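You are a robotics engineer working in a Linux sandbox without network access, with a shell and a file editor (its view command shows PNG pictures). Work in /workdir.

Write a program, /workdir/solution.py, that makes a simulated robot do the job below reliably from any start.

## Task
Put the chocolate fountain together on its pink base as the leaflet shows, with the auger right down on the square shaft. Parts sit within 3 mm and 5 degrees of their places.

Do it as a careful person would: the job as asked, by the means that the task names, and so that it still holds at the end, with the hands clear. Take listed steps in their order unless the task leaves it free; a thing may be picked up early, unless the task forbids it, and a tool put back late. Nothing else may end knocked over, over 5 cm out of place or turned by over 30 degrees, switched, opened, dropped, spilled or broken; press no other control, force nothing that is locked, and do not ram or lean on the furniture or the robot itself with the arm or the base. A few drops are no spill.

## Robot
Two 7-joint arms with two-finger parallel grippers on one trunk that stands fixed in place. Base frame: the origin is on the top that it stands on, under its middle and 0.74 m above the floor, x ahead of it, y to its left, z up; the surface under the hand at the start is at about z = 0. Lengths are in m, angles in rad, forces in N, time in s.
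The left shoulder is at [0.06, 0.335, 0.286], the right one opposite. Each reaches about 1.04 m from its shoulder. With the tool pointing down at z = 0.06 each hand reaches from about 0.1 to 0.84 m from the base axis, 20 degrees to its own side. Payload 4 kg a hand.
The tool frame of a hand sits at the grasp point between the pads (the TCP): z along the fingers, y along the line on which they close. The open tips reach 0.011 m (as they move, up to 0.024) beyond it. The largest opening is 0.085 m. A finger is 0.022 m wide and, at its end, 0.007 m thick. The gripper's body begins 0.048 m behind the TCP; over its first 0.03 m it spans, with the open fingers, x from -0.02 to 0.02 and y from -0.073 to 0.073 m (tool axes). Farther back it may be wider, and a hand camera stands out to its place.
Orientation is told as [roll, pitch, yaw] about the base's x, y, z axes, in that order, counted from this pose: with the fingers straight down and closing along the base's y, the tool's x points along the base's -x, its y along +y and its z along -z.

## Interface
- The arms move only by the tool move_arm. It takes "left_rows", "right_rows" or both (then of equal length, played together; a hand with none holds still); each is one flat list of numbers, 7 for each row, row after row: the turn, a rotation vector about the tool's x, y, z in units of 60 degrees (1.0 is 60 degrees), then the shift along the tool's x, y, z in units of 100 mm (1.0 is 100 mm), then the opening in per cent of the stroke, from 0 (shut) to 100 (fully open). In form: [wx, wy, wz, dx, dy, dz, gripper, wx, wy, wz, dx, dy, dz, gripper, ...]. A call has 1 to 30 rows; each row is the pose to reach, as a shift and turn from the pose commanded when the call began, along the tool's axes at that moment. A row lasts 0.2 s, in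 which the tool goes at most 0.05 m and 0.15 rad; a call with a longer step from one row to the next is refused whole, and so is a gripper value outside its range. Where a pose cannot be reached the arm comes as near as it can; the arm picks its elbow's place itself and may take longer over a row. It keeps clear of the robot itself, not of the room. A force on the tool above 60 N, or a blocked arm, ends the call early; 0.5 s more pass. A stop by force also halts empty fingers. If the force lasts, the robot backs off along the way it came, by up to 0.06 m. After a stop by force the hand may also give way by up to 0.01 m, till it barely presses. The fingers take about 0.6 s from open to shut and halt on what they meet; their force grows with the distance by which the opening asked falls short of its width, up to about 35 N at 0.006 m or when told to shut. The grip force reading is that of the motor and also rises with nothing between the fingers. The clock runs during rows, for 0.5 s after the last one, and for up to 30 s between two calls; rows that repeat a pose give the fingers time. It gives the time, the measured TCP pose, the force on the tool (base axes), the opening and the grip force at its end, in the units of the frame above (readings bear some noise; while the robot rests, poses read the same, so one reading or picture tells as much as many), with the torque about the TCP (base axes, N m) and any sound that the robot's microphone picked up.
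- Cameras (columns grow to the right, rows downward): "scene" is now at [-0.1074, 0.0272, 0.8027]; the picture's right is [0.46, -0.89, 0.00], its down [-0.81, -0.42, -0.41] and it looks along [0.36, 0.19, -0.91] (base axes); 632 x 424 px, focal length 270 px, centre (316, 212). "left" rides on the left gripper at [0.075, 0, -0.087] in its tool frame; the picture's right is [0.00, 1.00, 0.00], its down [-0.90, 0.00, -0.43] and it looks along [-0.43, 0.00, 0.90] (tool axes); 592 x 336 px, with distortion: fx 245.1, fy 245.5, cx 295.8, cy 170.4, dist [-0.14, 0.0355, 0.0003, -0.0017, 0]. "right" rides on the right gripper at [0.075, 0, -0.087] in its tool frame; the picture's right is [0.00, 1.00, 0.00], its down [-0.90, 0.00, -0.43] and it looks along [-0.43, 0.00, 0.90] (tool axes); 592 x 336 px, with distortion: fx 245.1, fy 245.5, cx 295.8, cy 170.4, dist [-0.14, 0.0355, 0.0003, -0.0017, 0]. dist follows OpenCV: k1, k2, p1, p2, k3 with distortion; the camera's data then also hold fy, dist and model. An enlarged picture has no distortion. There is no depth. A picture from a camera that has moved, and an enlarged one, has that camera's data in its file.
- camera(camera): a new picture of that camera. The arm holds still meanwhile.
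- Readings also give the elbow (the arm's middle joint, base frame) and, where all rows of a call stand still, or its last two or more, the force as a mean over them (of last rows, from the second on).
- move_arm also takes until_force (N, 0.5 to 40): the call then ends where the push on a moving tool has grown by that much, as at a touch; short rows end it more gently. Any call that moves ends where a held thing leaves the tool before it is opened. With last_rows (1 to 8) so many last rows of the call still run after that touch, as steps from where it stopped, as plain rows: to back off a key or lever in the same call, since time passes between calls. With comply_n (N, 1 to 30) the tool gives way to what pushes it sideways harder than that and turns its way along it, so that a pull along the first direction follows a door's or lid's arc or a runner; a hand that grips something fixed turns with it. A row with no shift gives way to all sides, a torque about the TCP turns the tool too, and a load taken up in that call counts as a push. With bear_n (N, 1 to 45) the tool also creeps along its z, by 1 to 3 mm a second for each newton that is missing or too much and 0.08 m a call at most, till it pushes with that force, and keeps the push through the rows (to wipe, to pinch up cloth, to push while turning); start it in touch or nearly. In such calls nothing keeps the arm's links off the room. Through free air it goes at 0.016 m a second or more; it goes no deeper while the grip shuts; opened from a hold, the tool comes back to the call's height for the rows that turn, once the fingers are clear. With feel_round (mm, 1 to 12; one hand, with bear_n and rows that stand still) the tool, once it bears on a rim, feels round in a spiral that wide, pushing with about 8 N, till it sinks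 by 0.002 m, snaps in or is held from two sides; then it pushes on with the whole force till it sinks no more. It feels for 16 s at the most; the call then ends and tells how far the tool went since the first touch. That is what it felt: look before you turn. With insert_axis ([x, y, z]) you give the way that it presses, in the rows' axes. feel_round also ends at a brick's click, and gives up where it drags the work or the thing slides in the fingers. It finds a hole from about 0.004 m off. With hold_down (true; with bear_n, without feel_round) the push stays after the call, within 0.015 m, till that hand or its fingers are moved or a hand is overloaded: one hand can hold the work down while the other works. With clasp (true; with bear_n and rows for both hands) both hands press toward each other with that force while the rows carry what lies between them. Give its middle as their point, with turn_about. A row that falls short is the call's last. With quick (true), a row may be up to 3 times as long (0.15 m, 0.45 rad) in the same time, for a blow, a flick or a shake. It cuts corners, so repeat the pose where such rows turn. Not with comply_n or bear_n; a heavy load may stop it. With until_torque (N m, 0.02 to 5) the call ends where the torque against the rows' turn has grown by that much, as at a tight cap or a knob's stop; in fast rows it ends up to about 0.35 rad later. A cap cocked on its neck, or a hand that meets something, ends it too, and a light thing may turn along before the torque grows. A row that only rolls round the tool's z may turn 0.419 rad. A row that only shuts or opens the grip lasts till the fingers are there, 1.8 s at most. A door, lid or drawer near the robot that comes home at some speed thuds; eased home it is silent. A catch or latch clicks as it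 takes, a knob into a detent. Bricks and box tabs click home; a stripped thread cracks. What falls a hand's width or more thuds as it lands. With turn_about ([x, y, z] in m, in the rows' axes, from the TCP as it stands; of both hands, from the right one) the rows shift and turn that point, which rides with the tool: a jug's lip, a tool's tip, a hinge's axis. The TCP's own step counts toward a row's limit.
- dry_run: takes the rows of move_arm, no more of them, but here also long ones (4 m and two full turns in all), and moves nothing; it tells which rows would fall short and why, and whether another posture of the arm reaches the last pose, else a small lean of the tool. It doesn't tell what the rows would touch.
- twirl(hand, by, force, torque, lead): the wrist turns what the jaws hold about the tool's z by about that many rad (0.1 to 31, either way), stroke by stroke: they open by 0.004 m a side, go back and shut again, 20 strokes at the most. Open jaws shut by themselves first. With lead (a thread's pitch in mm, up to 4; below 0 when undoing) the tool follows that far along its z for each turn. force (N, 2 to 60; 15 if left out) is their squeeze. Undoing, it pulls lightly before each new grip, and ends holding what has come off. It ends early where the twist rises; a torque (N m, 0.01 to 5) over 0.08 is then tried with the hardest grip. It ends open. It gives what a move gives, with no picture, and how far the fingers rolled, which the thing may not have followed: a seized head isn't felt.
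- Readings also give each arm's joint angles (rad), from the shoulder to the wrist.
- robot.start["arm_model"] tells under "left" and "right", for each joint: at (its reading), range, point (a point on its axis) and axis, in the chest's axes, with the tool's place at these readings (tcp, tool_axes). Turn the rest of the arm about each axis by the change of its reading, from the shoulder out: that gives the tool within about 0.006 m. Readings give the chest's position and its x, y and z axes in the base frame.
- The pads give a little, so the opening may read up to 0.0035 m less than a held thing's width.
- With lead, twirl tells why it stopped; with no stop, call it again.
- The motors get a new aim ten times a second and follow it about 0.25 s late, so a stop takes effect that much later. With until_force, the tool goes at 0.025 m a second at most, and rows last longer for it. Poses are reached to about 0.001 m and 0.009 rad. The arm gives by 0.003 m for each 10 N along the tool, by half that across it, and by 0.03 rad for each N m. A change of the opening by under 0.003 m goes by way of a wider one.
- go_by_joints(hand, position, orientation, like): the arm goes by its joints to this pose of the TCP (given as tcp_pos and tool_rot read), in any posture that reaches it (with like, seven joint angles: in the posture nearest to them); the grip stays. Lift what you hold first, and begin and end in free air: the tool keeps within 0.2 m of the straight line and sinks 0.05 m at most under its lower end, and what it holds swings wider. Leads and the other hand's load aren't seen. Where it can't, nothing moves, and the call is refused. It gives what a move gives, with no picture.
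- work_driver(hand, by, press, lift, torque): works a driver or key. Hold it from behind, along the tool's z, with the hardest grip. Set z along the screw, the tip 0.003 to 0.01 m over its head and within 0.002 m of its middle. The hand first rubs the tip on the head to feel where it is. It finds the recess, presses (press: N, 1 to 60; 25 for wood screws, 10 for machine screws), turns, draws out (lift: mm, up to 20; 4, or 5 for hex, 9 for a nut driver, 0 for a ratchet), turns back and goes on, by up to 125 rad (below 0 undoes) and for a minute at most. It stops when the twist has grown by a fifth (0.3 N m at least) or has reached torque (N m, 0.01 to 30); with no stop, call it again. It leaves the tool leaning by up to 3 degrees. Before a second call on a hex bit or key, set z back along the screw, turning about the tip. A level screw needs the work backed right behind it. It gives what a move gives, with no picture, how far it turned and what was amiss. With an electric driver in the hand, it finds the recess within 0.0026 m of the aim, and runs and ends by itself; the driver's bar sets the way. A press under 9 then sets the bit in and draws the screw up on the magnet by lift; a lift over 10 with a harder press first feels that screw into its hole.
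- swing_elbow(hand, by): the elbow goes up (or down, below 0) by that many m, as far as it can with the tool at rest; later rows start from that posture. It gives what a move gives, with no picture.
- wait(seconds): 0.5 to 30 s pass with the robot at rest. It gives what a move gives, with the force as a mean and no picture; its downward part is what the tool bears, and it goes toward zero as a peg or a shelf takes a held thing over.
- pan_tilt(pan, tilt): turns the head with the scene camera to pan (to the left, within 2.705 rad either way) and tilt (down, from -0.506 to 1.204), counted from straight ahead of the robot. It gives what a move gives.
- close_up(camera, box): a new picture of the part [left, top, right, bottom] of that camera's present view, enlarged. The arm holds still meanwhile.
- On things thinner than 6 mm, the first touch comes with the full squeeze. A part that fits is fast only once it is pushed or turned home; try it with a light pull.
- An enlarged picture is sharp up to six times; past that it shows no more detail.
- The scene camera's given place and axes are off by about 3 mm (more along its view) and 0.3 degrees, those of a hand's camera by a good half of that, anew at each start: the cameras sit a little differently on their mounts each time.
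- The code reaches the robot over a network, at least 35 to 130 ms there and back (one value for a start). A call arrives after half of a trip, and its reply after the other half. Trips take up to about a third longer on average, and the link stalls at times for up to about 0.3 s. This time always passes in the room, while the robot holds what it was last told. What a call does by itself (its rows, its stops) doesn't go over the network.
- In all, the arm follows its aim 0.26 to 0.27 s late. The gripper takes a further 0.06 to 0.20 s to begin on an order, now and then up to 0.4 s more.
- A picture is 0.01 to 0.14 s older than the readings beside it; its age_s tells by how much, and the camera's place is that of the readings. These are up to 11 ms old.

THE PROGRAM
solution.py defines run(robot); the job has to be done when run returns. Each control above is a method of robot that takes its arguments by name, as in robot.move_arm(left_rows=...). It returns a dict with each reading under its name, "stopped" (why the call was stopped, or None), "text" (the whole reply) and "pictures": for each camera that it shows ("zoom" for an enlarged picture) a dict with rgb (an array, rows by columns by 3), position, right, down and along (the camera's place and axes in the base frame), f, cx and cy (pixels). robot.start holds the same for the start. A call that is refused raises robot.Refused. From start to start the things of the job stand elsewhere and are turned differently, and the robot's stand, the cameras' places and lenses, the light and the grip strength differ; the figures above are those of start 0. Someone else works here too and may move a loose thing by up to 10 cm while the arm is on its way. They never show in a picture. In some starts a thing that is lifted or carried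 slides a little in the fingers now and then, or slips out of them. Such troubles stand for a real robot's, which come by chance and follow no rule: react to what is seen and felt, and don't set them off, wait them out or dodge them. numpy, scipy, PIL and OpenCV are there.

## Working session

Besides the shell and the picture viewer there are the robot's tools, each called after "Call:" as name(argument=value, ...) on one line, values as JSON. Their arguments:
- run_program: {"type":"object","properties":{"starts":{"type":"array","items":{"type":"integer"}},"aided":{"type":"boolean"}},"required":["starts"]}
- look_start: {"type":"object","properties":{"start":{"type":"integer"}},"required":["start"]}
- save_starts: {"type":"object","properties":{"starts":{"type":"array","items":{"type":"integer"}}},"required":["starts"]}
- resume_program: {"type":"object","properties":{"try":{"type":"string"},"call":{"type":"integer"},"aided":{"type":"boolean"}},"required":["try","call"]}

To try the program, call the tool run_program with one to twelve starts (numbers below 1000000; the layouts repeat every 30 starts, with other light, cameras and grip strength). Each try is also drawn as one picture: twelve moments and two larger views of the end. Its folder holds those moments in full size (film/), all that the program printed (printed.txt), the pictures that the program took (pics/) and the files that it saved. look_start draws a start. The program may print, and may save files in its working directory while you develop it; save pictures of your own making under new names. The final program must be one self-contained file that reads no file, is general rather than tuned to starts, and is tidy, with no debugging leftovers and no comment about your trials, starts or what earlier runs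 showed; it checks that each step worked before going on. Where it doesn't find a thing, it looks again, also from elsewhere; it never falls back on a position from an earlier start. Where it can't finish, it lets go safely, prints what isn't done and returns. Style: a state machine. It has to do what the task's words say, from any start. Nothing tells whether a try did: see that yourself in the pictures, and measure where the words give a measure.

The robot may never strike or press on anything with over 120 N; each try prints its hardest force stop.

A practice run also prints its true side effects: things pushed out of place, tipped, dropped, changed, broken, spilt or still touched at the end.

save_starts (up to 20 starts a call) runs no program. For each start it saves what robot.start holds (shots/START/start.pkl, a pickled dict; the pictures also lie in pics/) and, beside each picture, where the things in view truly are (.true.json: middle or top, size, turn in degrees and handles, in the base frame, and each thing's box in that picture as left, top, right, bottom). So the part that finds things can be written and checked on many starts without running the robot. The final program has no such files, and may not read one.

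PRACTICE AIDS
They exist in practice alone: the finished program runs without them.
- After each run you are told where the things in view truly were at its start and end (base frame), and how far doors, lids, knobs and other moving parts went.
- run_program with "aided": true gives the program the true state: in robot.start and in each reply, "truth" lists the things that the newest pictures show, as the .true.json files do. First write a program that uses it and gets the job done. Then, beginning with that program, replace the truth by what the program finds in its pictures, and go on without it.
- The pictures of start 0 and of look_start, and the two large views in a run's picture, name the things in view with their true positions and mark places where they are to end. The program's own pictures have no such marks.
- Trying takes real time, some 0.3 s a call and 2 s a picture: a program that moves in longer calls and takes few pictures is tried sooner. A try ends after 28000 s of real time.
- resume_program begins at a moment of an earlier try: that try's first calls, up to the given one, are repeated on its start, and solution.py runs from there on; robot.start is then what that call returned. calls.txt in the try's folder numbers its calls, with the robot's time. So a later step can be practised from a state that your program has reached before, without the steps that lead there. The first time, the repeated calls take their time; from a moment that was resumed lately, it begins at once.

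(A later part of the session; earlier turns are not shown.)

```bash
cd /workdir; cat src/a_base.py src/b_parts.py
```

```text
"""Put the chocolate fountain together on its pink base, in the leaflet's order.

Every part is a solid of revolution with a few ribs, so it is found and measured by fitting the
edges of its model to the pictures. A planner picks hand, grasp and posture for each part, and a
state machine fetches it, lowers it by touch and checks that it sits.
Lengths are in m and angles in rad; only the parts' drawings are written in mm.
"""
from collections import Counter
from contextlib import suppress
from dataclasses import dataclass, replace
from functools import lru_cache

import cv2
import numpy as np
from scipy.optimize import least_squares
from scipy.sparse.csgraph import shortest_path
from scipy.spatial.transform import Rotation

MM = 1e-3
DEG = np.pi / 180
HANDS = ("left", "right")
UP = np.array([0.0, 0.0, 1.0])
FINGERS_DOWN = np.diag([-1.0, 1.0, -1.0])


def other(hand):
    return HANDS[1 - HANDS.index(hand)]


class GiveUp(Exception):
    """The job cannot go on."""


class Dropped(Exception):
    """The part has left the fingers."""


# ---------------------------------------------------------------- frames

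def turn(vector):
    """Rotation matrices for rotation vectors of any leading shape."""
    vector = np.asarray(vector, float)
    return Rotation.from_rotvec(vector.reshape(-1, 3)).as_matrix().reshape(vector.shape + (3,))


def turn_of(matrix):
    return Rotation.from_matrix(matrix.reshape(-1, 3, 3)).as_rotvec().reshape(matrix.shape[:-1])


def about_z(angle):
    return turn(np.multiply.outer(angle, UP))


def frame(place=(0, 0, 0), axes=np.eye(3)):
    place, axes = np.asarray(place, float), np.asarray(axes, float)
    pose = np.zeros(np.broadcast_shapes(place.shape[:-1], axes.shape[:-2]) + (4, 4))
    pose[..., :3, :3], pose[..., :3, 3], pose[..., 3, 3] = axes, place, 1
    return pose


def upright(x, y, z=0.0, yaw=0.0):
    return frame(np.stack(np.broadcast_arrays(x, y, z), -1), about_z(yaw))


def shifted(pose, by):
    return frame(pose[..., :3, 3] + by, pose[..., :3, :3])


def carry(pose, points):
    return points @ np.swapaxes(pose[..., :3, :3], -1, -2) + pose[..., None, :3, 3]


def local(pose, points):
    return (points - pose[..., None, :3, 3]) @ pose[..., :3, :3]


def blend(start, end, share):
    """The pose that lies the given share of the way from one pose to another."""
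    swing = turn_of(start[:3, :3].T @ end[:3, :3])
    return frame(start[:3, 3] + np.multiply.outer(share, end[:3, 3] - start[:3, 3]),
                 start[:3, :3] @ turn(np.multiply.outer(share, swing)))


def yaw_of(pose):
    return np.arctan2(pose[..., 1, 0] - pose[..., 0, 1], pose[..., 0, 0] + pose[..., 1, 1])


def lean_of(pose):
    return np.arccos(np.clip(pose[2, 2], -1, 1))


def apart(one, other):
    return np.linalg.norm(one[:2, 3] - other[:2, 3])


def offset(one, other):
    """How far and by what angle two poses differ."""
    return np.linalg.norm(one[:3, 3] - other[:3, 3]), np.linalg.norm(turn_of(one[:3, :3].T @ other[:3, :3]))


def wrap(angle, period=2 * np.pi):
    return (angle + period / 2) % period - period / 2


def unit(vectors):
    return vectors / (np.linalg.norm(vectors, axis=-1, keepdims=True) + 1e-12)


def polar(radius, angle, height):
    return np.stack(np.broadcast_arrays(radius * np.cos(angle), radius * np.sin(angle), height), -1)


# ---------------------------------------------------------------- the parts

CELL = 0.25      # mm, the grain of a part's section map
AURA = 130       # mm, how far round a part its distances are tabled


def lookup(image, columns, rows):
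    return image[np.clip(rows + 0.5, 0, image.shape[0] - 1).astype(np.int32),
                 np.clip(columns + 0.5, 0, image.shape[1] - 1).astype(np.int32)]


def stroke(corners, step=1.0):
    """Points along a line through the corners (mm), and its direction at each."""
    corners = np.asarray(corners, float)
    points, ways = [], []
    for start, end in zip(corners, corners[1:]):
        count = max(1, round(np.linalg.norm(end - start) / step))
        points.append(start + np.outer((np.arange(count) + 0.5) / count, end - start))
        ways.append(np.tile(unit(end - start), (count, 1)))
    return np.vstack(points), np.vstack(ways)


def section_map(outline, size):
    cells = np.zeros(size, np.uint8)
    cv2.fillPoly(cells, [np.round((np.array(outline) / CELL - 0.5) * 16).astype(np.int32)], 1, shift=4)
    return cells.astype(bool)


@dataclass
class Ribs:
    """What breaks a part's roundness: count equal features, with the edges of one of them."""
    count: int
    lines: list
    section: list = None
    covers: object = None


@dataclass(eq=False)
class Part:
    """A solid of revolution: its half section (r, z), the circles and walls that show as edges."""
    name: str
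    section: list
    rings: list
    walls: list
    ribs: Ribs = None

    def __post_init__(self):
        self.corners = corners = np.array(self.section + (self.ribs and self.ribs.section or []), float)
        self.radius, self.height = corners.max(0) * MM
        self.size = max(self.radius, self.height / 2)
        self.period = 2 * np.pi / self.ribs.count if self.ribs else 0.0
        size = (corners.max(0)[::-1] / CELL + 2).astype(int)
        self.body = section_map(self.section, size)
        self.rib_body = section_map(self.ribs.section, size) if self.ribs and self.ribs.section else None
        air = np.ones((round(self.height / MM) + 2 * AURA, round(self.radius / MM) + AURA), np.uint8)
        for outline in filter(None, (self.section, self.ribs and self.ribs.section)):
            cv2.fillPoly(air, [np.rint(np.add(outline, (0, AURA))).astype(np.int32)], 0)
        self.aura = cv2.distanceTransform(air, cv2.DIST_L2, cv2.DIST_MASK_PRECISE) * MM
        hull = cv2.approxPolyDP(cv2.convexHull(corners.astype(np.float32)), 2, True)[:, 0]
        self.skin = np.vstack([polar(r, np.linspace(0, 2 * np.pi, 1 + int(r / 4.5), endpoint=False), z)
                               for r, z in np.vstack([hull, stroke(np.vstack([hull, hull[:1]]), 40)[0]])]) * MM

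    def middle(self, pose):
        return pose[..., :3, 3] + pose[..., :3, 2] * self.height / 2

    def placed(self, middles, axes):
        return frame(middles - axes[..., 2] * self.height / 2, axes)

    def stature(self, axes):
        """How high the middle is above the lowest point."""
        r, z = self.corners.T * MM
        return (np.hypot(axes[..., 2, :1], axes[..., 2, 1:2]) * r - axes[..., 2, 2:] * (z - self.height / 2)).max(-1)

    def lowest(self, pose):
        return self.middle(pose)[2] - self.stature(pose[:3, :3])

    def distance(self, points):
        """How far points in the part's frame are from it, with its ribs taken as going all round."""
        return lookup(self.aura, np.hypot(points[..., 0], points[..., 1]) / MM, points[..., 2] / MM + AURA)

    def contains(self, points):
        x, y, z = np.moveaxis(points / MM, -1, 0)
        r = np.hypot(x, y)
        row, column = np.floor(z / CELL).astype(int), (r / CELL).astype(int)
        near = (row >= 0) & (row < self.body.shape[0]) & (column < self.body.shape[1])
        inside = np.zeros(r.shape, bool)
        inside[near] = self.body[row[near], column[near]]
        if self.rib_body is not None:
            near[near] = self.rib_body[row[near], column[near]]
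            inside[near] |= self.ribs.covers(r[near], wrap(np.arctan2(y[near], x[near]), self.period), z[near])
        return inside

    def hides(self, points, eye, skip=0.0):
        """Whether the part stands between points and an eye, all in its own frame."""
        way = unit(eye - points)
        flat = np.maximum((way[:, :2] ** 2).sum(1), 1e-9)
        middle = -(points[:, :2] * way[:, :2]).sum(1) / flat
        spread = middle ** 2 - ((points[:, :2] ** 2).sum(1) - self.radius ** 2) / flat
        half = np.sqrt(np.maximum(spread, 0))
        ends = np.sort((np.array([[0], [self.height]]) - points[:, 2]) / (way[:, 2] + 1e-9), 0)
        first = np.maximum(np.maximum(middle - half, ends[0]), skip)
        last = np.minimum(middle + half, ends[1])
        hidden = np.zeros(len(points), bool)
        rays = np.flatnonzero((spread > 0) & (last > first))
        if len(rays):
            steps = np.linspace(first[rays], last[rays], int((last - first)[rays].max() / (0.8 * MM)) + 2)
            hidden[rays] = self.contains(points[rays] + steps[..., None] * way[rays]).any(0)
        return hidden

    def edges(self, eye, step):
        """The edge points that an eye sees, their directions, and which belong to the ribs."""
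        step, (x, y, z) = step / MM, eye / MM
        points, ways = [], []
        for r, height in self.rings:
            angle = np.linspace(0, 2 * np.pi, max(10, int(2 * np.pi * r / step)), endpoint=False)
            points.append(polar(r, angle, height))
            ways.append(polar(1, angle + np.pi / 2, 0))
        for wall in self.walls:
            at, along = stroke(wall, step)
            cosine = (at[:, 0] + along[:, 0] * (z - at[:, 1]) / along[:, 1]) / (np.hypot(x, y) + 1e-9)
            at, along, cosine = (v[abs(cosine) < 1] for v in (at, along, cosine))
            for side in (1, -1):
                angle = np.arctan2(y, x) + side * np.arccos(cosine)
                points.append(polar(at[:, 0], angle, at[:, 1]))
                ways.append(polar(along[:, 0], angle, along[:, 1]))
        round_count = sum(map(len, points))
        for line in self.ribs.lines if self.ribs else ():
            at, along = stroke(line, step)
            for axes in about_z(np.arange(self.ribs.count) * self.period):
                points.append(at @ axes.T)
                ways.append(along @ axes.T)
        points, ways = np.vstack(points) * MM, np.vstack(ways)
        ribbed = np.arange(len(points)) >= round_count
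        sight = unit(eye - points)
        across = np.cross(sight, ways)
        aside = 0.45 * MM * unit(across)
        seen = ~(self.hides(points + aside, eye, 0.7 * MM) & self.hides(points - aside, eye, 0.7 * MM))
        seen &= np.linalg.norm(across, axis=1) > 0.25
        return points[seen], ways[seen], ribbed[seen]


def arc(radius, half, height, count=4):
    return list(polar(radius, np.linspace(-half, half, count), height))


def tier(name, rim, collar, bore, top):
    shoulder = top - 12
    angle = np.linspace(0, 87, 13) * DEG
    dome = list(zip(collar + (rim - collar) * np.cos(angle), 2 + (shoulder - 1.5) * np.sin(angle)))
    section = [(rim, 0), *dome, (collar, shoulder), (collar, top),
               (bore, top), (bore, shoulder - 1.5), (rim - 12, 10), (rim - 2, 0)]
    return Part(name, section, [(rim, 0), (collar, top), (bore, top), (bore, shoulder - 1.5)],
                [dome, [(collar, shoulder), (collar, top)]])


def shaft():
    lines = [[(4, 4, 69), (4, 4, 81)], [(4, -4, 81), (4, 4, 81), (2.2, 2.2, 84), (2.2, -2.2, 84)]]
    return Ribs(4, lines, [(0, 69), (5.7, 69), (5.7, 81), (3.1, 84), (0, 84)],
                lambda r, angle, z: r * np.cos(angle) < np.interp(z, (81, 84), (4, 2.2)))


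def lugs(inner=26.3, outer=30.3, half=15 * DEG, foot=2.6, top=19.5):
    lines = [arc(outer, half, top), arc(inner, half, top)]
    for side in (half, -half):
        lines += [polar(np.array([outer, outer, inner, inner]), side, np.array([foot, top, top, foot]))]
    return Ribs(4, lines, [(inner, foot), (outer, foot), (outer, top), (inner, top)],
                lambda r, angle, z: abs(angle) < half)


def flight(turns, radius=13.0):
    """Points on the upper face of the auger's flight, so many turns on from its upper end."""
    return polar(radius, (2 * turns + 1) * np.pi, 132 + 17.2 * turns)


def flights(thick=1.2):
    edge = flight(np.linspace(-6.5, 0, 200))
    foot, top = edge[0, 2] - thick, edge[-1, 2]
    return Ribs(1, [edge, edge - thick * UP, flight(0, np.array([5, 13]))],
                [(4, foot), (13, foot), (13, top), (4, top)],
                lambda r, angle, z: (flight(angle / (2 * np.pi) - 0.5)[..., 2] - z) % 17.2 < thick)


def windows(radius=24.7, size=4.5, height=7.0):
    angle = np.linspace(0, 2 * np.pi, 11)
    return Ribs(4, [polar(radius, size * np.cos(angle) / radius, height + size * np.sin(angle))])


def fins(half=1.1):
    section = [(7.5, 0), (19.5, 0), (21.5, 3), (21.5, 4.5), (7.5, 7.5)]
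    lines = [[(r, side, z) for r, z in section] for side in (half, -half)]
    return Ribs(6, lines + [[(21.5, -half, 4), (21.5, half, 4)]], section,
                lambda r, angle, z: r * abs(np.sin(angle)) < half)


BASE = Part("base",
            [(0, 0), (70, 0), (70, 8), (66.2, 50), (60, 56.4), (8.8, 56.4), (8.8, 68), (7.4, 69.4), (0, 69.4)],
            [(66.2, 50), (60, 56.4), (8.8, 56.4), (7.4, 69.4)],
            [[(70, 8), (66.2, 50)], [(8.8, 56.4), (8.8, 68)]], shaft())
BASIN = Part("basin",
             [(9.3, 0), (68, 0), (82.7, 35.8), (79.7, 35.8), (66, 2.6), (12.4, 2.6), (12.4, 11.7), (9.3, 11.7)],
             [(82.7, 35.8), (79.7, 35.8), (68, 0), (66, 2.6), (12.4, 11.7), (9.3, 11.7)],
             [[(68, 0), (82.7, 35.8)]], lugs())
AUGER = Part("auger",
             [(0, 0), (13, 0), (13, 3), (8.8, 4), (8.8, 17), (4.7, 18), (4.7, 139), (2.6, 143), (2.6, 164),
              (1.2, 166), (0, 166)],
             [(13, 0), (13, 3), (2.6, 164), (1.2, 166)],
             [[(8.8, 4), (8.8, 17)], [(4.7, 18), (4.7, 139), (2.6, 143), (2.6, 164)]], flights())
STOREYS = [(24.7, 0, 62), (22.7, 62, 96), (20.3, 96, 129), (18.0, 129, 155)]
TOWER = Part("tower",
             [(15, 0)] + [(r, z) for r, low, high in STOREYS for z in (low, high - 1)] + [(17.3, 155), (15, 155)],
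             [(24.7, 0), (15, 155), (17.3, 155)] + [(r, high - 1) for r, low, high in STOREYS[:3]],
             [[(r, low), (r, high - 1)] for r, low, high in STOREYS], windows())
LARGE = tier("large tier", 58.1, 26.4, 23.3, 35)
MIDDLE = tier("middle tier", 47.6, 23.9, 20.9, 32)
SMALL = tier("small tier", 36.6, 21.4, 18.4, 29)
CROWN = Part("crown",
             [(18.5, 0), (21.8, 0), (21.8, 9.5), (24.9, 12.6), (27.6, 28), (25, 28), (22.3, 11.5), (14.4, 11.5),
              (14.4, 9.5), (18.5, 9.5)],
             [(27.6, 28), (25, 28), (22.3, 11.5), (14.4, 11.5), (21.8, 0), (24.9, 12.6)],
             [[(21.8, 0), (21.8, 9.5)], [(24.9, 12.6), (27.6, 28)]])
STABILISER = Part("stabiliser",
                  [(0, 0), (8, 0), (8, 29.5), (4.5, 33), (0, 33)],
                  [(8, 29.5), (4.5, 33)],
                  [[(8, 0), (8, 29.5)]], fins())
SLIM = (AUGER, STABILISER)
PARTS = (BASE, BASIN, AUGER, TOWER, LARGE, MIDDLE, SMALL, CROWN, STABILISER)

# The leans (degrees) in which a part can come to rest on the table.
RESTS = dict.fromkeys(PARTS, (0, 180)) | {AUGER: (0, 90), TOWER: (0, 90, 180), CROWN: (0, 78, 180),
                                          STABILISER: (0, 114, 180)}


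@dataclass(frozen=True)
class Step:
    """One step of the leaflet. Lengths are in mm; seat and entry are heights of the part's foot above the table."""
    part: Part
    seat: float          # where it ends
    entry: float         # where it begins to slip over what is there already
    run: float           # the last stretch above its seat, on which it has nothing to catch on
    play: float          # how far it may be aimed off the middle of what it goes on
    width: float         # between the fingers
    fingertip: float     # the fingers' lowest point above its foot
    tilts: tuple         # the least, the best and the greatest angle (degrees) between fingers and axis
    steady: float        # the lean (degrees) from which it still falls back on its foot
    waists: tuple        # heights and widths at which it can be pinched when it has fallen over
    slack: float = 30    # by how much the fingers open wider on their way to it

    @property
    def spread(self):
        return min(STROKE, (self.width + self.slack) * MM)


STEPS = (Step(BASIN, 56.4, 84, 8, 0.8, 59.5, 6.5, (0, 0, 45), 30, ()),
         Step(AUGER, 69.4, 84, 5, 1.5, 26, 103, (0, 0, 90), 0, ((75, 26), (114, 26), (40, 26))),
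         Step(TOWER, 59.7, 235.4, 11, 1.5, 36, 131, (0, 0, 90), 0, ((79, 45.4), (112, 40.6), (42, 49.4), (142, 36))),
         Step(LARGE, 100, 235.4, 18, 0.6, 52.5, 24.5, (56, 62, 70), 55, ((31, 52.5),)),
         Step(MIDDLE, 138, 235.4, 18, 0.6, 47.5, 21.5, (46, 55, 70), 55, ((28, 47.5),)),
         Step(SMALL, 172.5, 235.4, 18, 0.6, 42.5, 18.5, (0, 0, 65), 50, ((25, 42.5), (1.5, 73.2))),
         Step(CROWN, 205, 235.4, 6, 0.5, 55.4, 12, (0, 0, 65), 38, ((26, 55.4), (5, 43.6))),
         Step(STABILISER, 218, 235.4, 8, 1.2, 16, 18, (0, 0, 65), 30, ((23, 16),)))
STEP_OF = {step.part: step for step in STEPS}
```

```bash
cd /workdir/dev; cat d5.py snap.py p6.py wrap.py off.py
```

```text
from d1 import *
np.set_printoptions(precision=0)
def err(part,pose,t): return f"d{(part.middle(pose)-t['centre'])*1000} l{lean_of(pose)/DEG:.0f}/{t['tilt']}"
class Fake:
    def __init__(s,L,es): s.start=L['start']; s.es=es
    def close_up(s,camera,box):
        e=s.es.pop(0) if len(s.es)>1 else s.es[0]; return {'pictures':{'zoom':dict(e['data'],rgb=cv2.imdecode(e['jpg'],1))}}
def setup(D,es,cam):
    L=loadlog(D['id'].split('.')[0].replace('s','_start')); rig=Rig(Fake(L,list(es))); rig.now.update(es[0]['now']); rig.mounts[cam]=es[0]['mount']
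    rig.wholes['scene']=dict(D['whole']['data'],rgb=cv2.imdecode(D['whole']['jpg'],1))
    r=Room(); r.leaflet=D['leaflet']; r.ends=D['ends']; r.far=D['far']; r.poses={BYNAME[n]:T for n,T in D['room'].items() if T[0,3]<1.5}
    return Eyes(rig,r)
if __name__=='__main__':
  DS=drops(); mode=sys.argv[1]
  for i in map(int,sys.argv[2:]):
    D=DS[i]; part=BYNAME[D['part']]; t=D['truth']; stack=tuple(BYNAME[n] for n in D['stack']); t0=time.time()
    if mode=='t':
      for cam,es in (('scene',D['zooms']),(D['hands'][0]['camera'],D['hands'][:1])) if D['hands'] else ():
        E=setup(D,es,cam); leads=E.scan(cam,[E.free_places((-1,-1),(1,1),.003)],[part],.55,True); T=E.room.poses.get(part)
        print(i,part.name,t['tilt'],cam,f'{time.time()-t0:.0f}s','' if T is None else err(part,T,t),' | '.join(f"{l.score:.2f} {(l.centre-t['centre'])*1000}" for l in leads))
    else:
        views=[]
        for e in D['hands']:
            cam=e['camera']; E=setup(D,[e],cam)
            if i in(9,12): stack=stack[:2]; del E.room.poses[AUGER]
            for p in list(E.room.poses):
                if p not in stack and apart(E.room.poses[p],E.room.poses[BASE])<.1: del E.room.poses[p]
            views.append((E.explain(pic_of(e),stack),E.blocker()))
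        h=(.056,.22 if TOWER in stack else .1)
        for p in [part]+([] if mode=='s' else [q for q in PARTS[len(stack):] if q is not part]):
            f=E.rummage(Lead(0,p,E.room.poses[BASE][:3,3],.1,h),views); print(i,p.name,f'{time.time()-t0:.0f}s m{f.match:.2f} c{f.cover:.2f}',err(p,f.pose,t) if p is part else '',flush=True)
from vlib import *
import io
class U(pickle.Unpickler):
    def persistent_load(s,o):
        if isinstance(o,str): return BYNAME[o]
        c=globals()[o[1]]; x=c.__new__(c); x.__dict__.update(o[2]); return x
class R:
    Refused=KeyError
    def __init__(s,st): s.start=st
def job_at(run,call=None):
    L=loadlog(run); ks=sorted(L['snaps']); k=ks[-2] if call is None else call
    name,b=L['snaps'][k]; d=U(io.BytesIO(b)).load()
    j=Job(R(L['start'])); j.__dict__.update(d['job']); j.room.__dict__.update(d['room']); j.rig.grips=d['grips']; j.rig.mounts=d['mounts']
    e=[e for e in L['pics'] if e['call']<=k][-1]; j.rig.now.update(e['now'])
    return j,L
from p3 import *
import full
W=float(sys.argv[1])
if W:
    full.LIFTS=(0.02, 0.04, 0.07, 0.1, 0.15, 0.25)
    def exposure(self, part, flights):
        places = flights[:, -WAY:, :3, 3]
        gaps = self.room.distance(places * (1, 1, 0) + 0.02 * UP, (part,)) - part.radius
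        lengths = np.linalg.norm(np.diff(places[..., :2], axis=1), axis=-1)
        return (lengths * (1 + 8 * np.clip(1 - gaps[:, 1:] / 0.03, 0, 1))).sum(1) + W * places[..., 2].mean(1)
    Planner.exposure=exposure
for s in map(int,sys.argv[2:]):
    rig,room,pl=setup(s); room.lost=set(); stack=(BASE,); B=room.poses[BASE]; out=[]; t=time.time()
    for step in STEPS[:3]:
        part=step.part; seat=shifted(B,UP*step.seat*MM)
        if part in room.poses and part is not BASIN:
            e=Errand(step,room.poses[part],seat,stack,False)
            p=min([pl.fetch(h,e,600) for h in HANDS],key=lambda p:p.cost)
            q,_=rig.arms[p.hand].solve(p.joints,e.start@p.grasp,15); rig.q[p.hand]=q; rig.o=step.width*MM
            F=pl.delivery(p.hand,e,p.grasp); z=F[-WAY:,2,3]*1000; P=F[-WAY:,:3,3]
            Q=rig.arms[p.hand].track(q[None],(F@p.grasp)[None])[0][0]; g=pl.clearance(p.hand,Q,rig.o,stack,(part,),True)[0].min()
            out.append(f"{part.name} c{p.cost:.1f} h{z[0]:3.0f} mean{z.mean():3.0f} len{np.linalg.norm(np.diff(P[:,:2],axis=0),axis=1).sum()*1000:.0f} gap{g*1000:.0f}")
            rig.q[p.hand]=REST.copy(); rig.o=.085
        room.poses[part]=seat; stack+=(part,)
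    print(s,' | '.join(out),flush=True)


# ================= development wrapper
import pickle,time,traceback
np.set_printoptions(precision=2,suppress=True,linewidth=200)
_NAMES={'fountain base':BASE,'fountain basin':BASIN,'fountain auger':AUGER,'fountain tower':TOWER,'large fountain tier':LARGE,'middle fountain tier':MIDDLE,'small fountain tier':SMALL,'fountain crown':CROWN,'auger stabiliser':STABILISER}
_L=open('log.txt','w'); _T={}; _PICS=[]; _S=dict(calls=0,pics=0,job=None,state='',t0=time.process_time(),last=None)
def log(*a): print(*a,file=_L,flush=True)
def _p(T): return f"{T[:3,3]*1000} y{yaw_of(T)/DEG:.0f} l{lean_of(T)/DEG:.1f}"
def _tr(part):
    t=_T.get(part); return '' if t is None else f"T{[round(v*1000) for v in t['centre']]} z{t['foot_top_z'][0]*1000:.0f} y{t['yaw']:.0f} l{t['tilt']}"
_call=Rig.call
Rig.force=lambda s,h:np.array(s.now[h+'_force'])
def _c(s,control,**k):
    _S['calls']+=1
    try: r=_call(s,control,**k)
    except Dropped: log(f"   #{_S['calls']} !! REAL DROP",_S['job'].part.name,_S['state'],_p(_S['job'].load())); _S['real']=_S.get('real',0)+1; raise
    except Exception as e: log('   REFUSED',control,str(e)[:200]); raise
    if r.get('pictures'): _S['pics']+=1; _S['last']=r['pictures'].get('zoom') or list(r['pictures'].values())[0]
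    for t in r.get('truth') or []:
        if t['name'] in _NAMES:
            p=_NAMES[t['name']]; o=_T.get(p); j=_S['job']
            if o and np.linalg.norm(np.subtract(o['centre'],t['centre']))>.003 and (p is not STEPS[min(j.done,7)].part or _S['state'] in('approach','prepare','gauge','find','calibrate')): log('   !! MOVED',p.name,o['centre'],'->',t['centre'],t['tilt'])
            _T[p]=t
    if control in('move_arm','go_by_joints') and (r['stopped'] or VERBOSE and _S['state'] in VERBOSE or 'short' in r['text'] or 'sound' in r['text'] or 'thud' in r['text']):
        h=k.get('hand') or ('left' if 'left_rows' in k else 'right'); j=_S['job']
        extra=[l for l in r['text'].split('\n') if not l.startswith(('left','right','time','chest','head'))]
        log(f"   #{_S['calls']} {control} {h} t{r['time']:.0f} F{s.force(h)} M{np.array(r[h+'_torque'])} o{s.opening(h)*1000:.1f}",_p(j.load()) if j.grasp is not None and h==j.hand else '',str(extra).replace("the force on the tool changed by as much as was asked; the commanded pose now lies on the row's line, as far along as the tool got",'TOUCH')[:260] if extra else '')
    return r
Rig.call=_c
_pi=Picture.__init__
def _pk(s,d,m): _pi(s,d,m); s.data=d; s.m=np.array(m)
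Picture.__init__=_pk
def _keep(tag,part,fit,**more):
    d=fit.picture.data; j=_S['job']
    _PICS.append(dict(tag=tag,state=_S['state'],call=_S['calls'],part=part.name,pose=fit.pose,match=fit.match,mount=fit.picture.m,truth=_T.get(part),jpg=cv2.imencode('.png',d['rgb'])[1],data={k:v for k,v in d.items() if k!='rgb'},now={k:v for k,v in j.rig.now.items() if k not in('pictures','truth','text')},room={p.name:T for p,T in j.room.poses.items()},leaflet=j.room.leaflet,**more))
_ft=Eyes.fitter
def _f(s,camera,part,pose,reach):
    f=_ft(s,camera,part,pose,reach); _S['fitter']=(camera,part,pose); return f
Eyes.fitter=_f
def _hook(name):
    fn=getattr(Eyes,name)
    def w(s,*a,**k):
        global tumbled
        fits=[]; rf=Fitter.standing; tb=tumbled
        def spy(f,*b,**c): fits.append((f.part,rf(f,*b,**c))); return fits[-1][1]
        def spy2(f,*b,**c): fits.append((f[0].part,tb(f,*b,**c))); return fits[-1][1]
        Fitter.standing=spy; tumbled=spy2
        try: o=fn(s,*a,**k)
        finally: Fitter.standing=rf; tumbled=tb
        if fits and not (name=='refit' and lean_of(a[2])<DEG and a[2][2,3]<.01):
            part,f=fits[-1][0],(o if isinstance(o,Fit) else max((x[1] for x in fits),key=lambda x:x.match))
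            _keep(name,part,f,camera=a[0],args=[x for x in a if isinstance(x,(np.ndarray,float))])
            log(f"   [{len(_PICS)-1}] {name} {a[0]} {part.name} {'' if o is not None else 'NONE '}{'SLIDESEARCH ' if name=='held' and len(fits)>1 else ''}m{f.match:.2f} c{f.cover:.2f} dz{f.rise*1000:.1f}",_p(o if isinstance(o,np.ndarray) else f.pose),_tr(part))
        return o
    setattr(Eyes,name,w)
for _n in ('standing','held','refit'):
    if hasattr(Eyes,_n): _hook(_n)
_rum=Eyes.rummage
def _rm(s,lead,views):
    f=_rum(s,lead,views); ks=[]
    for pic,_ in views: _keep('rummage',lead.part,replace(f,picture=pic),lead=(lead.centre,lead.reach,lead.heights),camera=HANDS[int(lead.centre[1]<0)]); ks.append(len(_PICS)-1)
    log(f"   {ks} rummage {lead.part.name} lead {lead.score:.2f} {lead.centre*1000} m{f.match:.2f} c{f.cover:.2f} mid {lead.part.middle(f.pose)*1000} l{lean_of(f.pose)/DEG:.0f}",_tr(lead.part)); return f
Eyes.rummage=_rm
_scn=Eyes.scan
def _sc(s,camera,tiles,*a):
    o=_scn(s,camera,tiles,*a); log('   scan',camera,'left:',[p.name for p in s.room.missing()],[f'{l.part.name} {l.score:.2f} {l.centre*1000}' for l in o]); return o
Eyes.scan=_sc
_sp=Eyes.stray_pink
def _spk(s):
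    o=_sp(s); log(f'   stray pink {o*1e4:.2f} cm2'); return o
Eyes.stray_pink=_spk
_cal=Eyes.calibrate
def _cl(s,camera,fits):
    o=_cal(s,camera,fits); log('   cal',camera,len(fits),s.rig.mounts[camera]*1000,_p(o[0]),f'misfit {o[1]*1000:.2f}'); return o
Eyes.calibrate=_cl
VERBOSE=('insert','take','set_down','ease')
def _state(name):
    fn=getattr(Job,name)
    def w(s,*a):
        _S['job']=s; _S['state']=name; part=STEPS[min(s.done,7)].part
        if name=='abandon': log('   GIVEUP',repr(a[0]),traceback.format_exc()[-600:])
        log(f"#{_S['calls']} t{s.rig.now['time']:.0f} cpu{time.process_time()-_S['t0']:.0f} {name} {part.name} {s.hand}")
        _SN[_S['calls']]=(name,_dump(s))
        o=fn(s,*a)
        if name=='prepare' and o.__name__ in('gauge','approach'): log(f"   plan {s.part.name} {'ASIDE' if s.plan.errand.aside else ''} at{s.step.fingertip:.0f} slack{s.step.slack} {s.plan.hand} cost {s.plan.cost:.2f} tilt {180-lean_of(s.plan.grasp)/DEG:.0f}")
        if name in('bring','remove'): log('   nominal',_p(s.load()),'mid',s.step.part.middle(s.load())*1000,_tr(s.step.part),f'o{s.rig.opening(s.hand)*1000:.1f}')
        if name=='bring' and SNAP: s.rig.picture(s.hand)
        return o
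    w.__name__=name; setattr(Job,name,w)
SNAP=False; _SN={}
import io
class _P(pickle.Pickler):
    def persistent_id(s,o): return o.name if isinstance(o,Part) else ('obj',type(o).__name__,dict(o.__dict__)) if isinstance(o,(Plan,Errand,Step)) else None
def _dump(j):
    b=io.BytesIO(); _P(b).dump(dict(job={k:v for k,v in j.__dict__.items() if k not in('rig','room','planner','eyes')},room=j.room.__dict__,grips=j.rig.grips,mounts=j.rig.mounts,scene={k:v for k,v in j.rig.wholes['scene'].items() if k!='rgb'})); return b.getvalue()
_src=[n for n in Job.__dict__]
for _n in _src[_src.index('survey'):]:
    if callable(getattr(Job,_n)) and not _n.startswith('_') and _n not in('errands',): _state(_n)
_run=run
def run(robot):
    try: _run(robot)
    except Exception: log(traceback.format_exc()); print('CRASH',traceback.format_exc().strip().split('\n')[-1][:150])
    j=_S['job']; print('done',j.done,'real',_S.get('real',0),'inj',_S.get('inj',0))
    log('END',_S['calls'],'calls',_S['pics'],'pics cpu',time.process_time()-_S['t0'])
    pickle.dump(dict(pics=_PICS,snaps=_SN,start={k:v for k,v in robot.start.items()}),open('log.pkl','wb'))
import glob,re,sys,numpy as np
for f in sorted(sum([glob.glob(f'/workdir/runs/{a}*/log.txt') for a in sys.argv[1:]],[])):
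    L=open(f).read().split('\n'); cal={}; out=[]; state=''; bt=None; load=None
    for l in L:
        if l.startswith('#'): state=l.split()[3]; 
        m=re.search(r'cal (\w+) \d \[.*?\] \[(.*?)\]',l)
        if m: cal[m[1]]=np.array(m[2].split(),float)[:2]
        m=re.search(r'#\d+ move_arm (\w+) .* o[\d.]+ \[(.*?)\]',l)
        if m and state=='insert': load=(m[1],np.array(m[2].split(),float)[:2])
        m=re.search(r'\] standing (left|right) (\w+)( tier)? m([\d.]+).*?\[(.*?)\].*T\[(.*?)\]',l)
        if m:
            t=np.array(m[6].split(','),float)[:2]; p=np.array(m[5].split(),float)[:2]
            if m[2]=='base': bt=t
            elif state in('verify','gauge') and m[1] in cal:
                d=p-cal[m[1]]; e=t-bt
                if state=='verify' and load: q=load[1]-cal[load[0]]; out.append(f"\n  put {m[2][:5]:5} {q[0]:4.1f} {q[1]:4.1f} |"); load=None
                out.append(f"{state[0]}:{m[1][0]}:{m[2][:3]} {d[0]:4.1f} {d[1]:4.1f} T{e[0]:2.0f} {e[1]:2.0f};")
    print(f.split('/')[3],{h:(c-bt).round(1).tolist() for h,c in cal.items()},' '.join(out))
```

```bash
cd /workdir; cat src/c_vision.py src/e_rig.py
```

```text
# ---------------------------------------------------------------- pictures

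def camera_pose(data):
    return frame(data["position"], turn(turn_of(np.column_stack([data["right"], data["down"], data["along"]]))))


class View:
    """A camera's geometry, corrected by what is known of its mount's error."""

    def __init__(self, data, given, mount):
        self.size = np.array(data["rgb"].shape[1::-1])
        self.focal = np.array([data["f"], data.get("fy", data["f"])], float)
        self.centre = np.array([data["cx"], data["cy"]]) - 0.5
        self.lens, self.given = data.get("dist"), given
        self.set_mount(mount)

    def set_mount(self, mount):
        self.pose = self.given @ frame(mount[:3], turn(mount[3:]))
        self.eye = self.pose[:3, 3]

    def project(self, points):
        seen = (points - self.eye) @ self.pose[:3, :3]
        flat = seen[..., :2] / np.maximum(seen[..., 2:], 1e-3)
        if self.lens is not None:
            k1, k2, p1, p2 = self.lens[:4]
            flat = np.clip(flat, -3, 3)
            x, y, r2 = flat[..., 0], flat[..., 1], (flat ** 2).sum(-1)
            flat = flat * (1 + k1 * r2 + k2 * r2 ** 2)[..., None] + np.stack(
                [2 * p1 * x * y + p2 * (r2 + 2 * x * x), 2 * p2 * x * y + p1 * (r2 + 2 * y * y)], -1)
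        return self.centre + self.focal * flat

    def trace(self, poses, points, ways):
        """The pixels of a thing's edge points, and the edges' normals there."""
        pixels = self.project(carry(poses, points))
        return pixels, unit(self.project(carry(poses, points + ways * 0.1 * MM)) - pixels)[..., ::-1] * (-1, 1)

    def shows(self, points, border=3):
        pixels = self.project(points)
        return ((pixels >= border) & (pixels < self.size - border)).all(-1)

    def faces(self, points):
        return (points - self.eye) @ self.pose[:3, 2] > 0.03

    def grain(self, point):
        """How much of the world one pixel spans at a point."""
        return max((point - self.eye) @ self.pose[:3, 2], 0.02) / self.focal[0]


class Picture(View):
    def __init__(self, data, mount):
        super().__init__(data, camera_pose(data), mount)
        self.tones = cv2.GaussianBlur(np.log(data["rgb"].astype(np.float32) + 20), (0, 0), 0.7)
        green = cv2.GaussianBlur(np.log(data["rgb"] + np.float32(8)) @ np.float32((-0.7, 1, -0.3)), (0, 0), 1)
        self.hue = green - np.percentile(green, 90)
        self.green = np.clip((self.hue + 0.14) / 0.08, 0, 1)
        self.novel, self.unknown = np.ones_like(green), 1 - self.green

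    def table_at(self, points):
        """How much the picture looks like the green table at these points, from 0 to 1."""
        return lookup(self.green, *np.moveaxis(self.project(points), -1, 0))

    def cover(self, *things):
        """A mask of the pixels within the outline of some convex things, each given by its points."""
        mask = np.zeros(self.green.shape, np.uint8)
        for points in filter(len, things):
            cv2.fillConvexPoly(mask, cv2.convexHull(np.clip(self.project(points), -9000, 9000).astype(np.int32)), 1)
        return mask

    def sample(self, image, pixels):
        pixels = pixels.astype(np.float32)
        return cv2.remap(image, pixels[..., 0], pixels[..., 1], cv2.INTER_LINEAR, borderMode=cv2.BORDER_REPLICATE)


def edge_field(tones, blur):
    """Each pixel's edge as a complex number: its sureness, at twice the angle of its normal."""
    slope = (cv2.Sobel(tones, cv2.CV_32F, 1, 0) + 1j * cv2.Sobel(tones, cv2.CV_32F, 0, 1)) / 8
    doubled = (slope * slope).mean(-1)
    doubled /= abs(doubled) + 0.015 ** 2
    return cv2.GaussianBlur(doubled.real, (0, 0), blur) + 1j * cv2.GaussianBlur(doubled.imag, (0, 0), blur)


class Edges:
    """A picture's edges, on a coarser scale."""

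    def __init__(self, picture, shrink, blur):
        self.shrink = min(1.0, shrink)
        tones, novel = (cv2.resize(image, None, fx=self.shrink, fy=self.shrink, interpolation=cv2.INTER_AREA)
                        for image in (picture.tones, picture.novel))
        self.field = np.pad((edge_field(tones, blur) * novel ** 2)[1:-1, 1:-1], 1)

    def agreement(self, pixels, normals):
        """From 1 where an edge with that normal runs through the pixel, to -1 where one runs across."""
        pixels = (pixels + 0.5) * self.shrink - 0.5
        return (lookup(self.field, pixels[..., 0], pixels[..., 1]) * (normals[..., 0] - 1j * normals[..., 1]) ** 2).real


@dataclass
class Fit:
    """A part's pose in a picture, and the edge points (in the part's frame) that bear it out."""
    picture: Picture
    pose: np.ndarray
    match: float = 0.0
    cover: float = 0.0
    points: np.ndarray = None
    normals: np.ndarray = None
    pixels: np.ndarray = None
    rise: float = 0.0

    def sound(self):
        return self.match > 0.36 and self.cover > 0.25

    def worth(self):
        """The match, discounted where little of the part is in view."""
        return self.match * min(1.0, self.cover / 0.6) ** 0.5

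    def misses(self, pose):
        return ((self.picture.project(carry(pose, self.points)) - self.pixels) * self.normals).sum(-1)


class Fitter:
    """Fits one part to one picture. hidden(points, eye) tells what other things cover."""

    def __init__(self, picture, part, pose, hidden):
        self.picture, self.part, self.hidden = picture, part, hidden
        self.grain = picture.grain(part.middle(pose))
        self.edges = Edges(picture, self.grain / (0.5 * MM), 0.7)

    def outline(self, pose, step):
        """The visible edge points, their normals in the picture, which are ribs, and the share in view."""
        points, ways, ribbed = self.part.edges(local(pose, self.picture.eye)[0], step)
        placed = carry(pose, points)
        seen = self.picture.shows(placed) & ~self.hidden(placed, self.picture.eye)
        return points[seen], self.picture.trace(pose, points[seen], ways[seen])[1], ribbed[seen], seen.mean()

    def best_of(self, pose, changes, ribs_only=False):
        """Of the poses pose @ changes, the one whose edges agree best with the picture, and its score."""
        points, normals, ribbed, _ = self.outline(pose, max(2 * MM, self.part.radius / 12) if not ribs_only else MM)
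        if ribs_only:
            points, normals = points[ribbed], normals[ribbed]
        pixels = self.picture.project(carry(pose @ changes, points))
        scores = self.edges.agreement(pixels, normals).sum(-1) / (len(points) + 10)
        return scores.max(), pose @ changes[scores.argmax()]

    def search(self, pose, reach, turns=1, depth=0.0):
        """The best pose on a grid across the part's axis and to some depth along it, in so many turns about it."""
        step = max(0.7 * MM, self.grain)
        across, along = (np.arange(-(span // size), span // size + 1) * size
                         for span, size in ((reach, step), (depth, 2 * step)))
        shifts = upright(*(v.ravel() for v in np.meshgrid(across, across, along)))
        tries = [self.best_of(pose @ upright(0, 0, 0, k * self.part.period / turns), shifts) for k in range(turns)]
        return max(tries, key=lambda found: found[0])[1]

    def search_turn(self, pose, turns=30):
        tries = [self.best_of(pose @ upright(0, 0, 0, yaw), np.eye(4)[None], True)
                 for yaw in np.arange(turns) * self.part.period / turns]
        return max(tries, key=lambda found: found[0])[1]

    def edge_offsets(self, pixels, normals, reach):
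        """How far along each normal the likeliest edge lies (pixels), and whether there is one."""
        span = int(reach * 1.5) + 2
        ticks = np.arange(-span - 1, span + 2.0)
        strip = sum(self.picture.sample(self.picture.tones, pixels[:, None] + ticks[:, None] * normals[:, None]
                                        + side * normals[:, None, ::-1] * (1, -1)) for side in (-1.5, 0, 1.5)) / 3
        slope = np.sqrt(((strip[:, 2:] - strip[:, :-2]) ** 2).mean(-1)) / 2
        before, here, after = slope[:, :-2], slope[:, 1:-1], slope[:, 2:]
        peak = (here > before) & (here >= after) & (here > 0.012) & (here > 0.2 * slope.max(1, keepdims=True))
        offset = ticks[2:-2] + 0.5 * (after - before) / np.maximum(2 * here - before - after, 1e-6)
        merit = peak * here / (here + 0.03) * np.exp(-0.5 * (offset / reach) ** 2)
        choice = np.arange(len(pixels)), merit.argmax(1)
        return offset[choice], merit[choice] > 0.02

    def lay_out(self, pose, ribs):
        self.points, self.normals, self.ribbed, self.cover = self.outline(pose, max(MM, 2 * self.grain))
        self.used = ~self.ribbed | ribs
        return self.used.sum() >= 20

    def pull(self, poses, reach):
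        """For each laid-out point at the first pose: its edge's offset, how the other poses move it, its reach."""
        reach = max(reach / self.grain, 1.0)
        pixels = self.picture.project(carry(poses, self.points))
        offsets, found = self.edge_offsets(pixels[0], self.normals, reach)
        moves = ((pixels[1:] - pixels[0]) * self.normals).sum(-1).T
        return offsets[found & self.used], moves[found & self.used], np.full((found & self.used).sum(), reach)

    def judge(self, pose):
        pixels = self.picture.project(carry(pose, self.points))
        offsets, found = self.edge_offsets(pixels, self.normals, max(0.3 * MM / self.grain, 1.0))
        good = found & (abs(offsets) < max(0.35 * MM / self.grain, 0.8))
        sure, kept = good * np.clip(self.edges.agreement(pixels, self.normals) * 3, 0, 1), good & self.used
        return Fit(self.picture, pose, sure[self.used].mean(), self.cover,
                   self.points[kept], self.normals[kept], (pixels + offsets[:, None] * self.normals)[kept])

    def standing(self, pose, reach):
        """Fits the part as standing on the plane of the pose, within reach of it."""
        slim = self.part in SLIM
        found = self.search(pose, reach, 6 if slim else 1)
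        found = self.search(found, 0.002, 12 if slim else 1, 0.003 * (self.part is not AUGER))
        fit = refine([self], found, (0.01, 0.01, 0.001, 0, 0, 0.5 * slim), slim)
        if fit.sound() and self.part.ribs and not slim:
            ribbed = refine([self], self.search_turn(fit.pose), (0, 0, 0, 0, 0, 0.1), True)
            fit.points = carry(np.linalg.inv(ribbed.pose) @ fit.pose, fit.points)
            fit.pose = ribbed.pose
        if fit.sound():
            sight = carry(fit.pose, fit.points).mean(0) - self.picture.eye
            fit.rise = (fit.pose - pose)[:3, 3] @ pose[:3, 2]
            steep = sight @ pose[:3, 2]
            fit.pose = shifted(fit.pose, -fit.rise * sight * steep / (steep ** 2 + 0.02 * sight @ sight))
        return fit


def refine(fitters, pose, slack, ribs, reaches=(1.2, 1.0, 0.7, 0.5, 0.4, 0.3)):
    """Draws a part's model onto the edges of some pictures. slack: how freely it shifts and turns about its middle."""
    slack, change, half = np.array(slack, float), np.zeros(6), upright(0, 0, fitters[0].part.height / 2)
    free = np.flatnonzero(slack)
    stiffness, nudges = np.diag(slack[free] ** -2.0), np.vstack([np.zeros(6), 1e-5 * np.eye(6)[free]])

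    def changed(change):
        return pose @ half @ frame(change[..., :3], turn(change[..., 3:])) @ np.linalg.inv(half)

    for index, reach in enumerate(reaches):
        if index % 3 == 0:
            seeing = [fitter for fitter in fitters if fitter.lay_out(changed(change), ribs)]
            if not seeing:
                return Fit(fitters[0].picture, pose)
        pulls = [fitter.pull(changed(change + nudges), reach * MM) for fitter in seeing]
        offsets, moves, widths = map(np.concatenate, zip(*pulls))
        slopes, step = moves / 1e-5, np.zeros(len(free))
        for _ in range(4):
            weights = 0.25 / (1 + (2 * (offsets - slopes @ step) / widths) ** 2) ** 2
            step = np.linalg.solve(slopes.T * weights @ slopes + stiffness,
                                   slopes.T @ (weights * offsets) - stiffness @ change[free])
        change[free] += step
    fits = [fitter.judge(changed(change)) for fitter in seeing]
    covers = [fit.cover for fit in fits]
    match = np.average([fit.match for fit in fits], weights=covers)
    return replace(fits[0], match=match, cover=sum(covers) / len(fitters))


def tumbled(fitters, pose, shift, swing):
    """Fits a part that may lie anyhow, about so far and by about such an angle from a pose."""
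    slim = fitters[0].part in SLIM
    return refine(fitters, pose, (shift, shift, shift, swing, swing, 0.5 * slim), slim,
                  (3, 3, 2.5, 2, 2, 1.5, 1.5, 1.2, 1, 0.7, 0.5, 0.3))


# ---------------------------------------------------------------- the controls

class Rig:
    """The robot's controls and readings, in terms of poses."""

    def __init__(self, robot):
        self.robot, self.now = robot, dict(robot.start)
        self.arms = {hand: Arm(self.now["arm_model"][hand], self.now["chest position"]) for hand in HANDS}
        self.grips = dict.fromkeys(HANDS, 100.0)
        self.wholes = dict(self.now["pictures"])
        self.mounts = {camera: np.zeros(6) for camera in self.wholes}
        self.lenses = {hand: np.linalg.inv(self.tool(hand)) @ camera_pose(self.wholes[hand]) for hand in HANDS}

    def call(self, control, **arguments):
        reply = getattr(self.robot, control)(**arguments)
        self.now.update(reply)
        if "left the tool" in (reply.get("stopped") or ""):
            raise Dropped
        return reply

    def tool(self, hand):
        axes = Rotation.from_euler("xyz", self.now[hand + "_tool_rot"]).as_matrix() @ FINGERS_DOWN
        return frame(self.now[hand + "_tcp_pos"], axes)

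    def joints(self, hand):
        return np.array(self.now[hand + "_joint angles"])

    def opening(self, hand):
        return self.now[hand + "_opening"]

    def rows(self, hand, poses):
        steps = np.linalg.inv(self.tool(hand)) @ np.array(poses)
        turns, shifts = turn_of(steps[:, :3, :3]) / (60 * DEG), steps[:, :3, 3] / (100 * MM)
        return {hand + "_rows": np.hstack([turns, shifts, np.full((len(steps), 1), self.grips[hand])]).ravel().tolist()}

    def play(self, hand, poses, **guard):
        """Runs one row for each pose, and tells whether all of them ran."""
        while len(poses):
            count = 1
            while count < min(30, len(poses)) and offset(self.tool(hand), poses[count])[1] < 2.6:
                count += 1
            reply = self.call("move_arm", **self.rows(hand, poses[:count]), **guard)
            if reply["stopped"] or offset(self.tool(hand), poses[count - 1])[0] > 0.02:
                return False
            poses = poses[count:]
        return True

    def follow(self, hand, poses, pace=0.025, **guard):
        """Moves the tool through the poses at so much a row, and tells whether nothing stopped it."""
        rows = [self.tool(hand)]
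        for pose in poses:
            distance, angle = offset(rows[-1], pose)
            count = max(1, int(np.ceil(max(distance / pace, angle / min(0.13, 6 * pace)))))
            rows += list(blend(rows[-1], pose, np.arange(1, count + 1) / count))
        return self.play(hand, rows[1:], **guard)

    def shift(self, hand, by, pace, **guard):
        """Moves the tool without a turn, by whole mm: the arm does not resolve less, and would hunt."""
        return self.follow(hand, [shifted(self.tool(hand), np.round(by, 3))], pace, **guard)

    def grip(self, hand, opening):
        self.grips[hand] = float(np.clip(100 * opening / STROKE, 0, 100))
        self.play(hand, [self.tool(hand)] * 2)

    def swing(self, hand, goal, splits=3):
        """Goes straight in the joints to a posture, in stretches that keep the tool near a straight line."""
        start = self.joints(hand)
        tools = self.arms[hand].forward(np.linspace(start, goal, 11))[0]
        places = tools[:, :3, 3]
        direct = (np.linalg.norm(places - np.linspace(places[0], places[-1], 11), axis=1).max() < 0.08
                  and places[:, 2].min() > places[[0, -1], 2].min() - 0.025 and abs(goal - start)[:6].max() < 1.3)
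        if direct or not splits:
            angles = Rotation.from_matrix(tools[-1, :3, :3] @ FINGERS_DOWN).as_euler("xyz")
            try:
                reply = self.call("go_by_joints", hand=hand, position=places[-1].tolist(),
                                  orientation=angles.tolist(), like=goal.tolist())
                return not reply["stopped"] and abs(self.joints(hand) - goal).max() < 0.3
            except self.robot.Refused:
                if not splits:
                    return False
        return self.swing(hand, (start + goal) / 2, splits - 1) and self.swing(hand, goal, splits - 1)

    def view(self, camera):
        """The camera's present geometry, without taking a picture."""
        given = self.tool(camera) @ self.lenses[camera] if camera in HANDS else camera_pose(self.wholes[camera])
        return View(self.wholes[camera], given, self.mounts[camera])

    def picture(self, camera):
        self.wholes[camera] = self.call("camera", camera=camera)["pictures"][camera]
        return Picture(self.wholes[camera], self.mounts[camera])

    def turn_head(self, pan, tilt):
        self.call("pan_tilt", pan=float(pan), tilt=float(tilt))
        return self.picture("scene")

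    def zoom(self, camera, points):
        """An enlarged picture that takes in the points."""
        view = self.view(camera)
        view.set_mount(np.zeros(6))
        pixels = np.clip(view.project(points), 0, view.size)
        size = view.size * np.clip(((np.ptp(pixels, axis=0) + 8) / view.size).max(), 1 / 6, 1)
        corner = np.clip((pixels.min(0) + pixels.max(0) - size) / 2, 0, view.size - size)
        box = np.append(corner, corner + size).round().astype(int).tolist()
        return Picture(self.call("close_up", camera=camera, box=box)["pictures"]["zoom"], self.mounts[camera])
```

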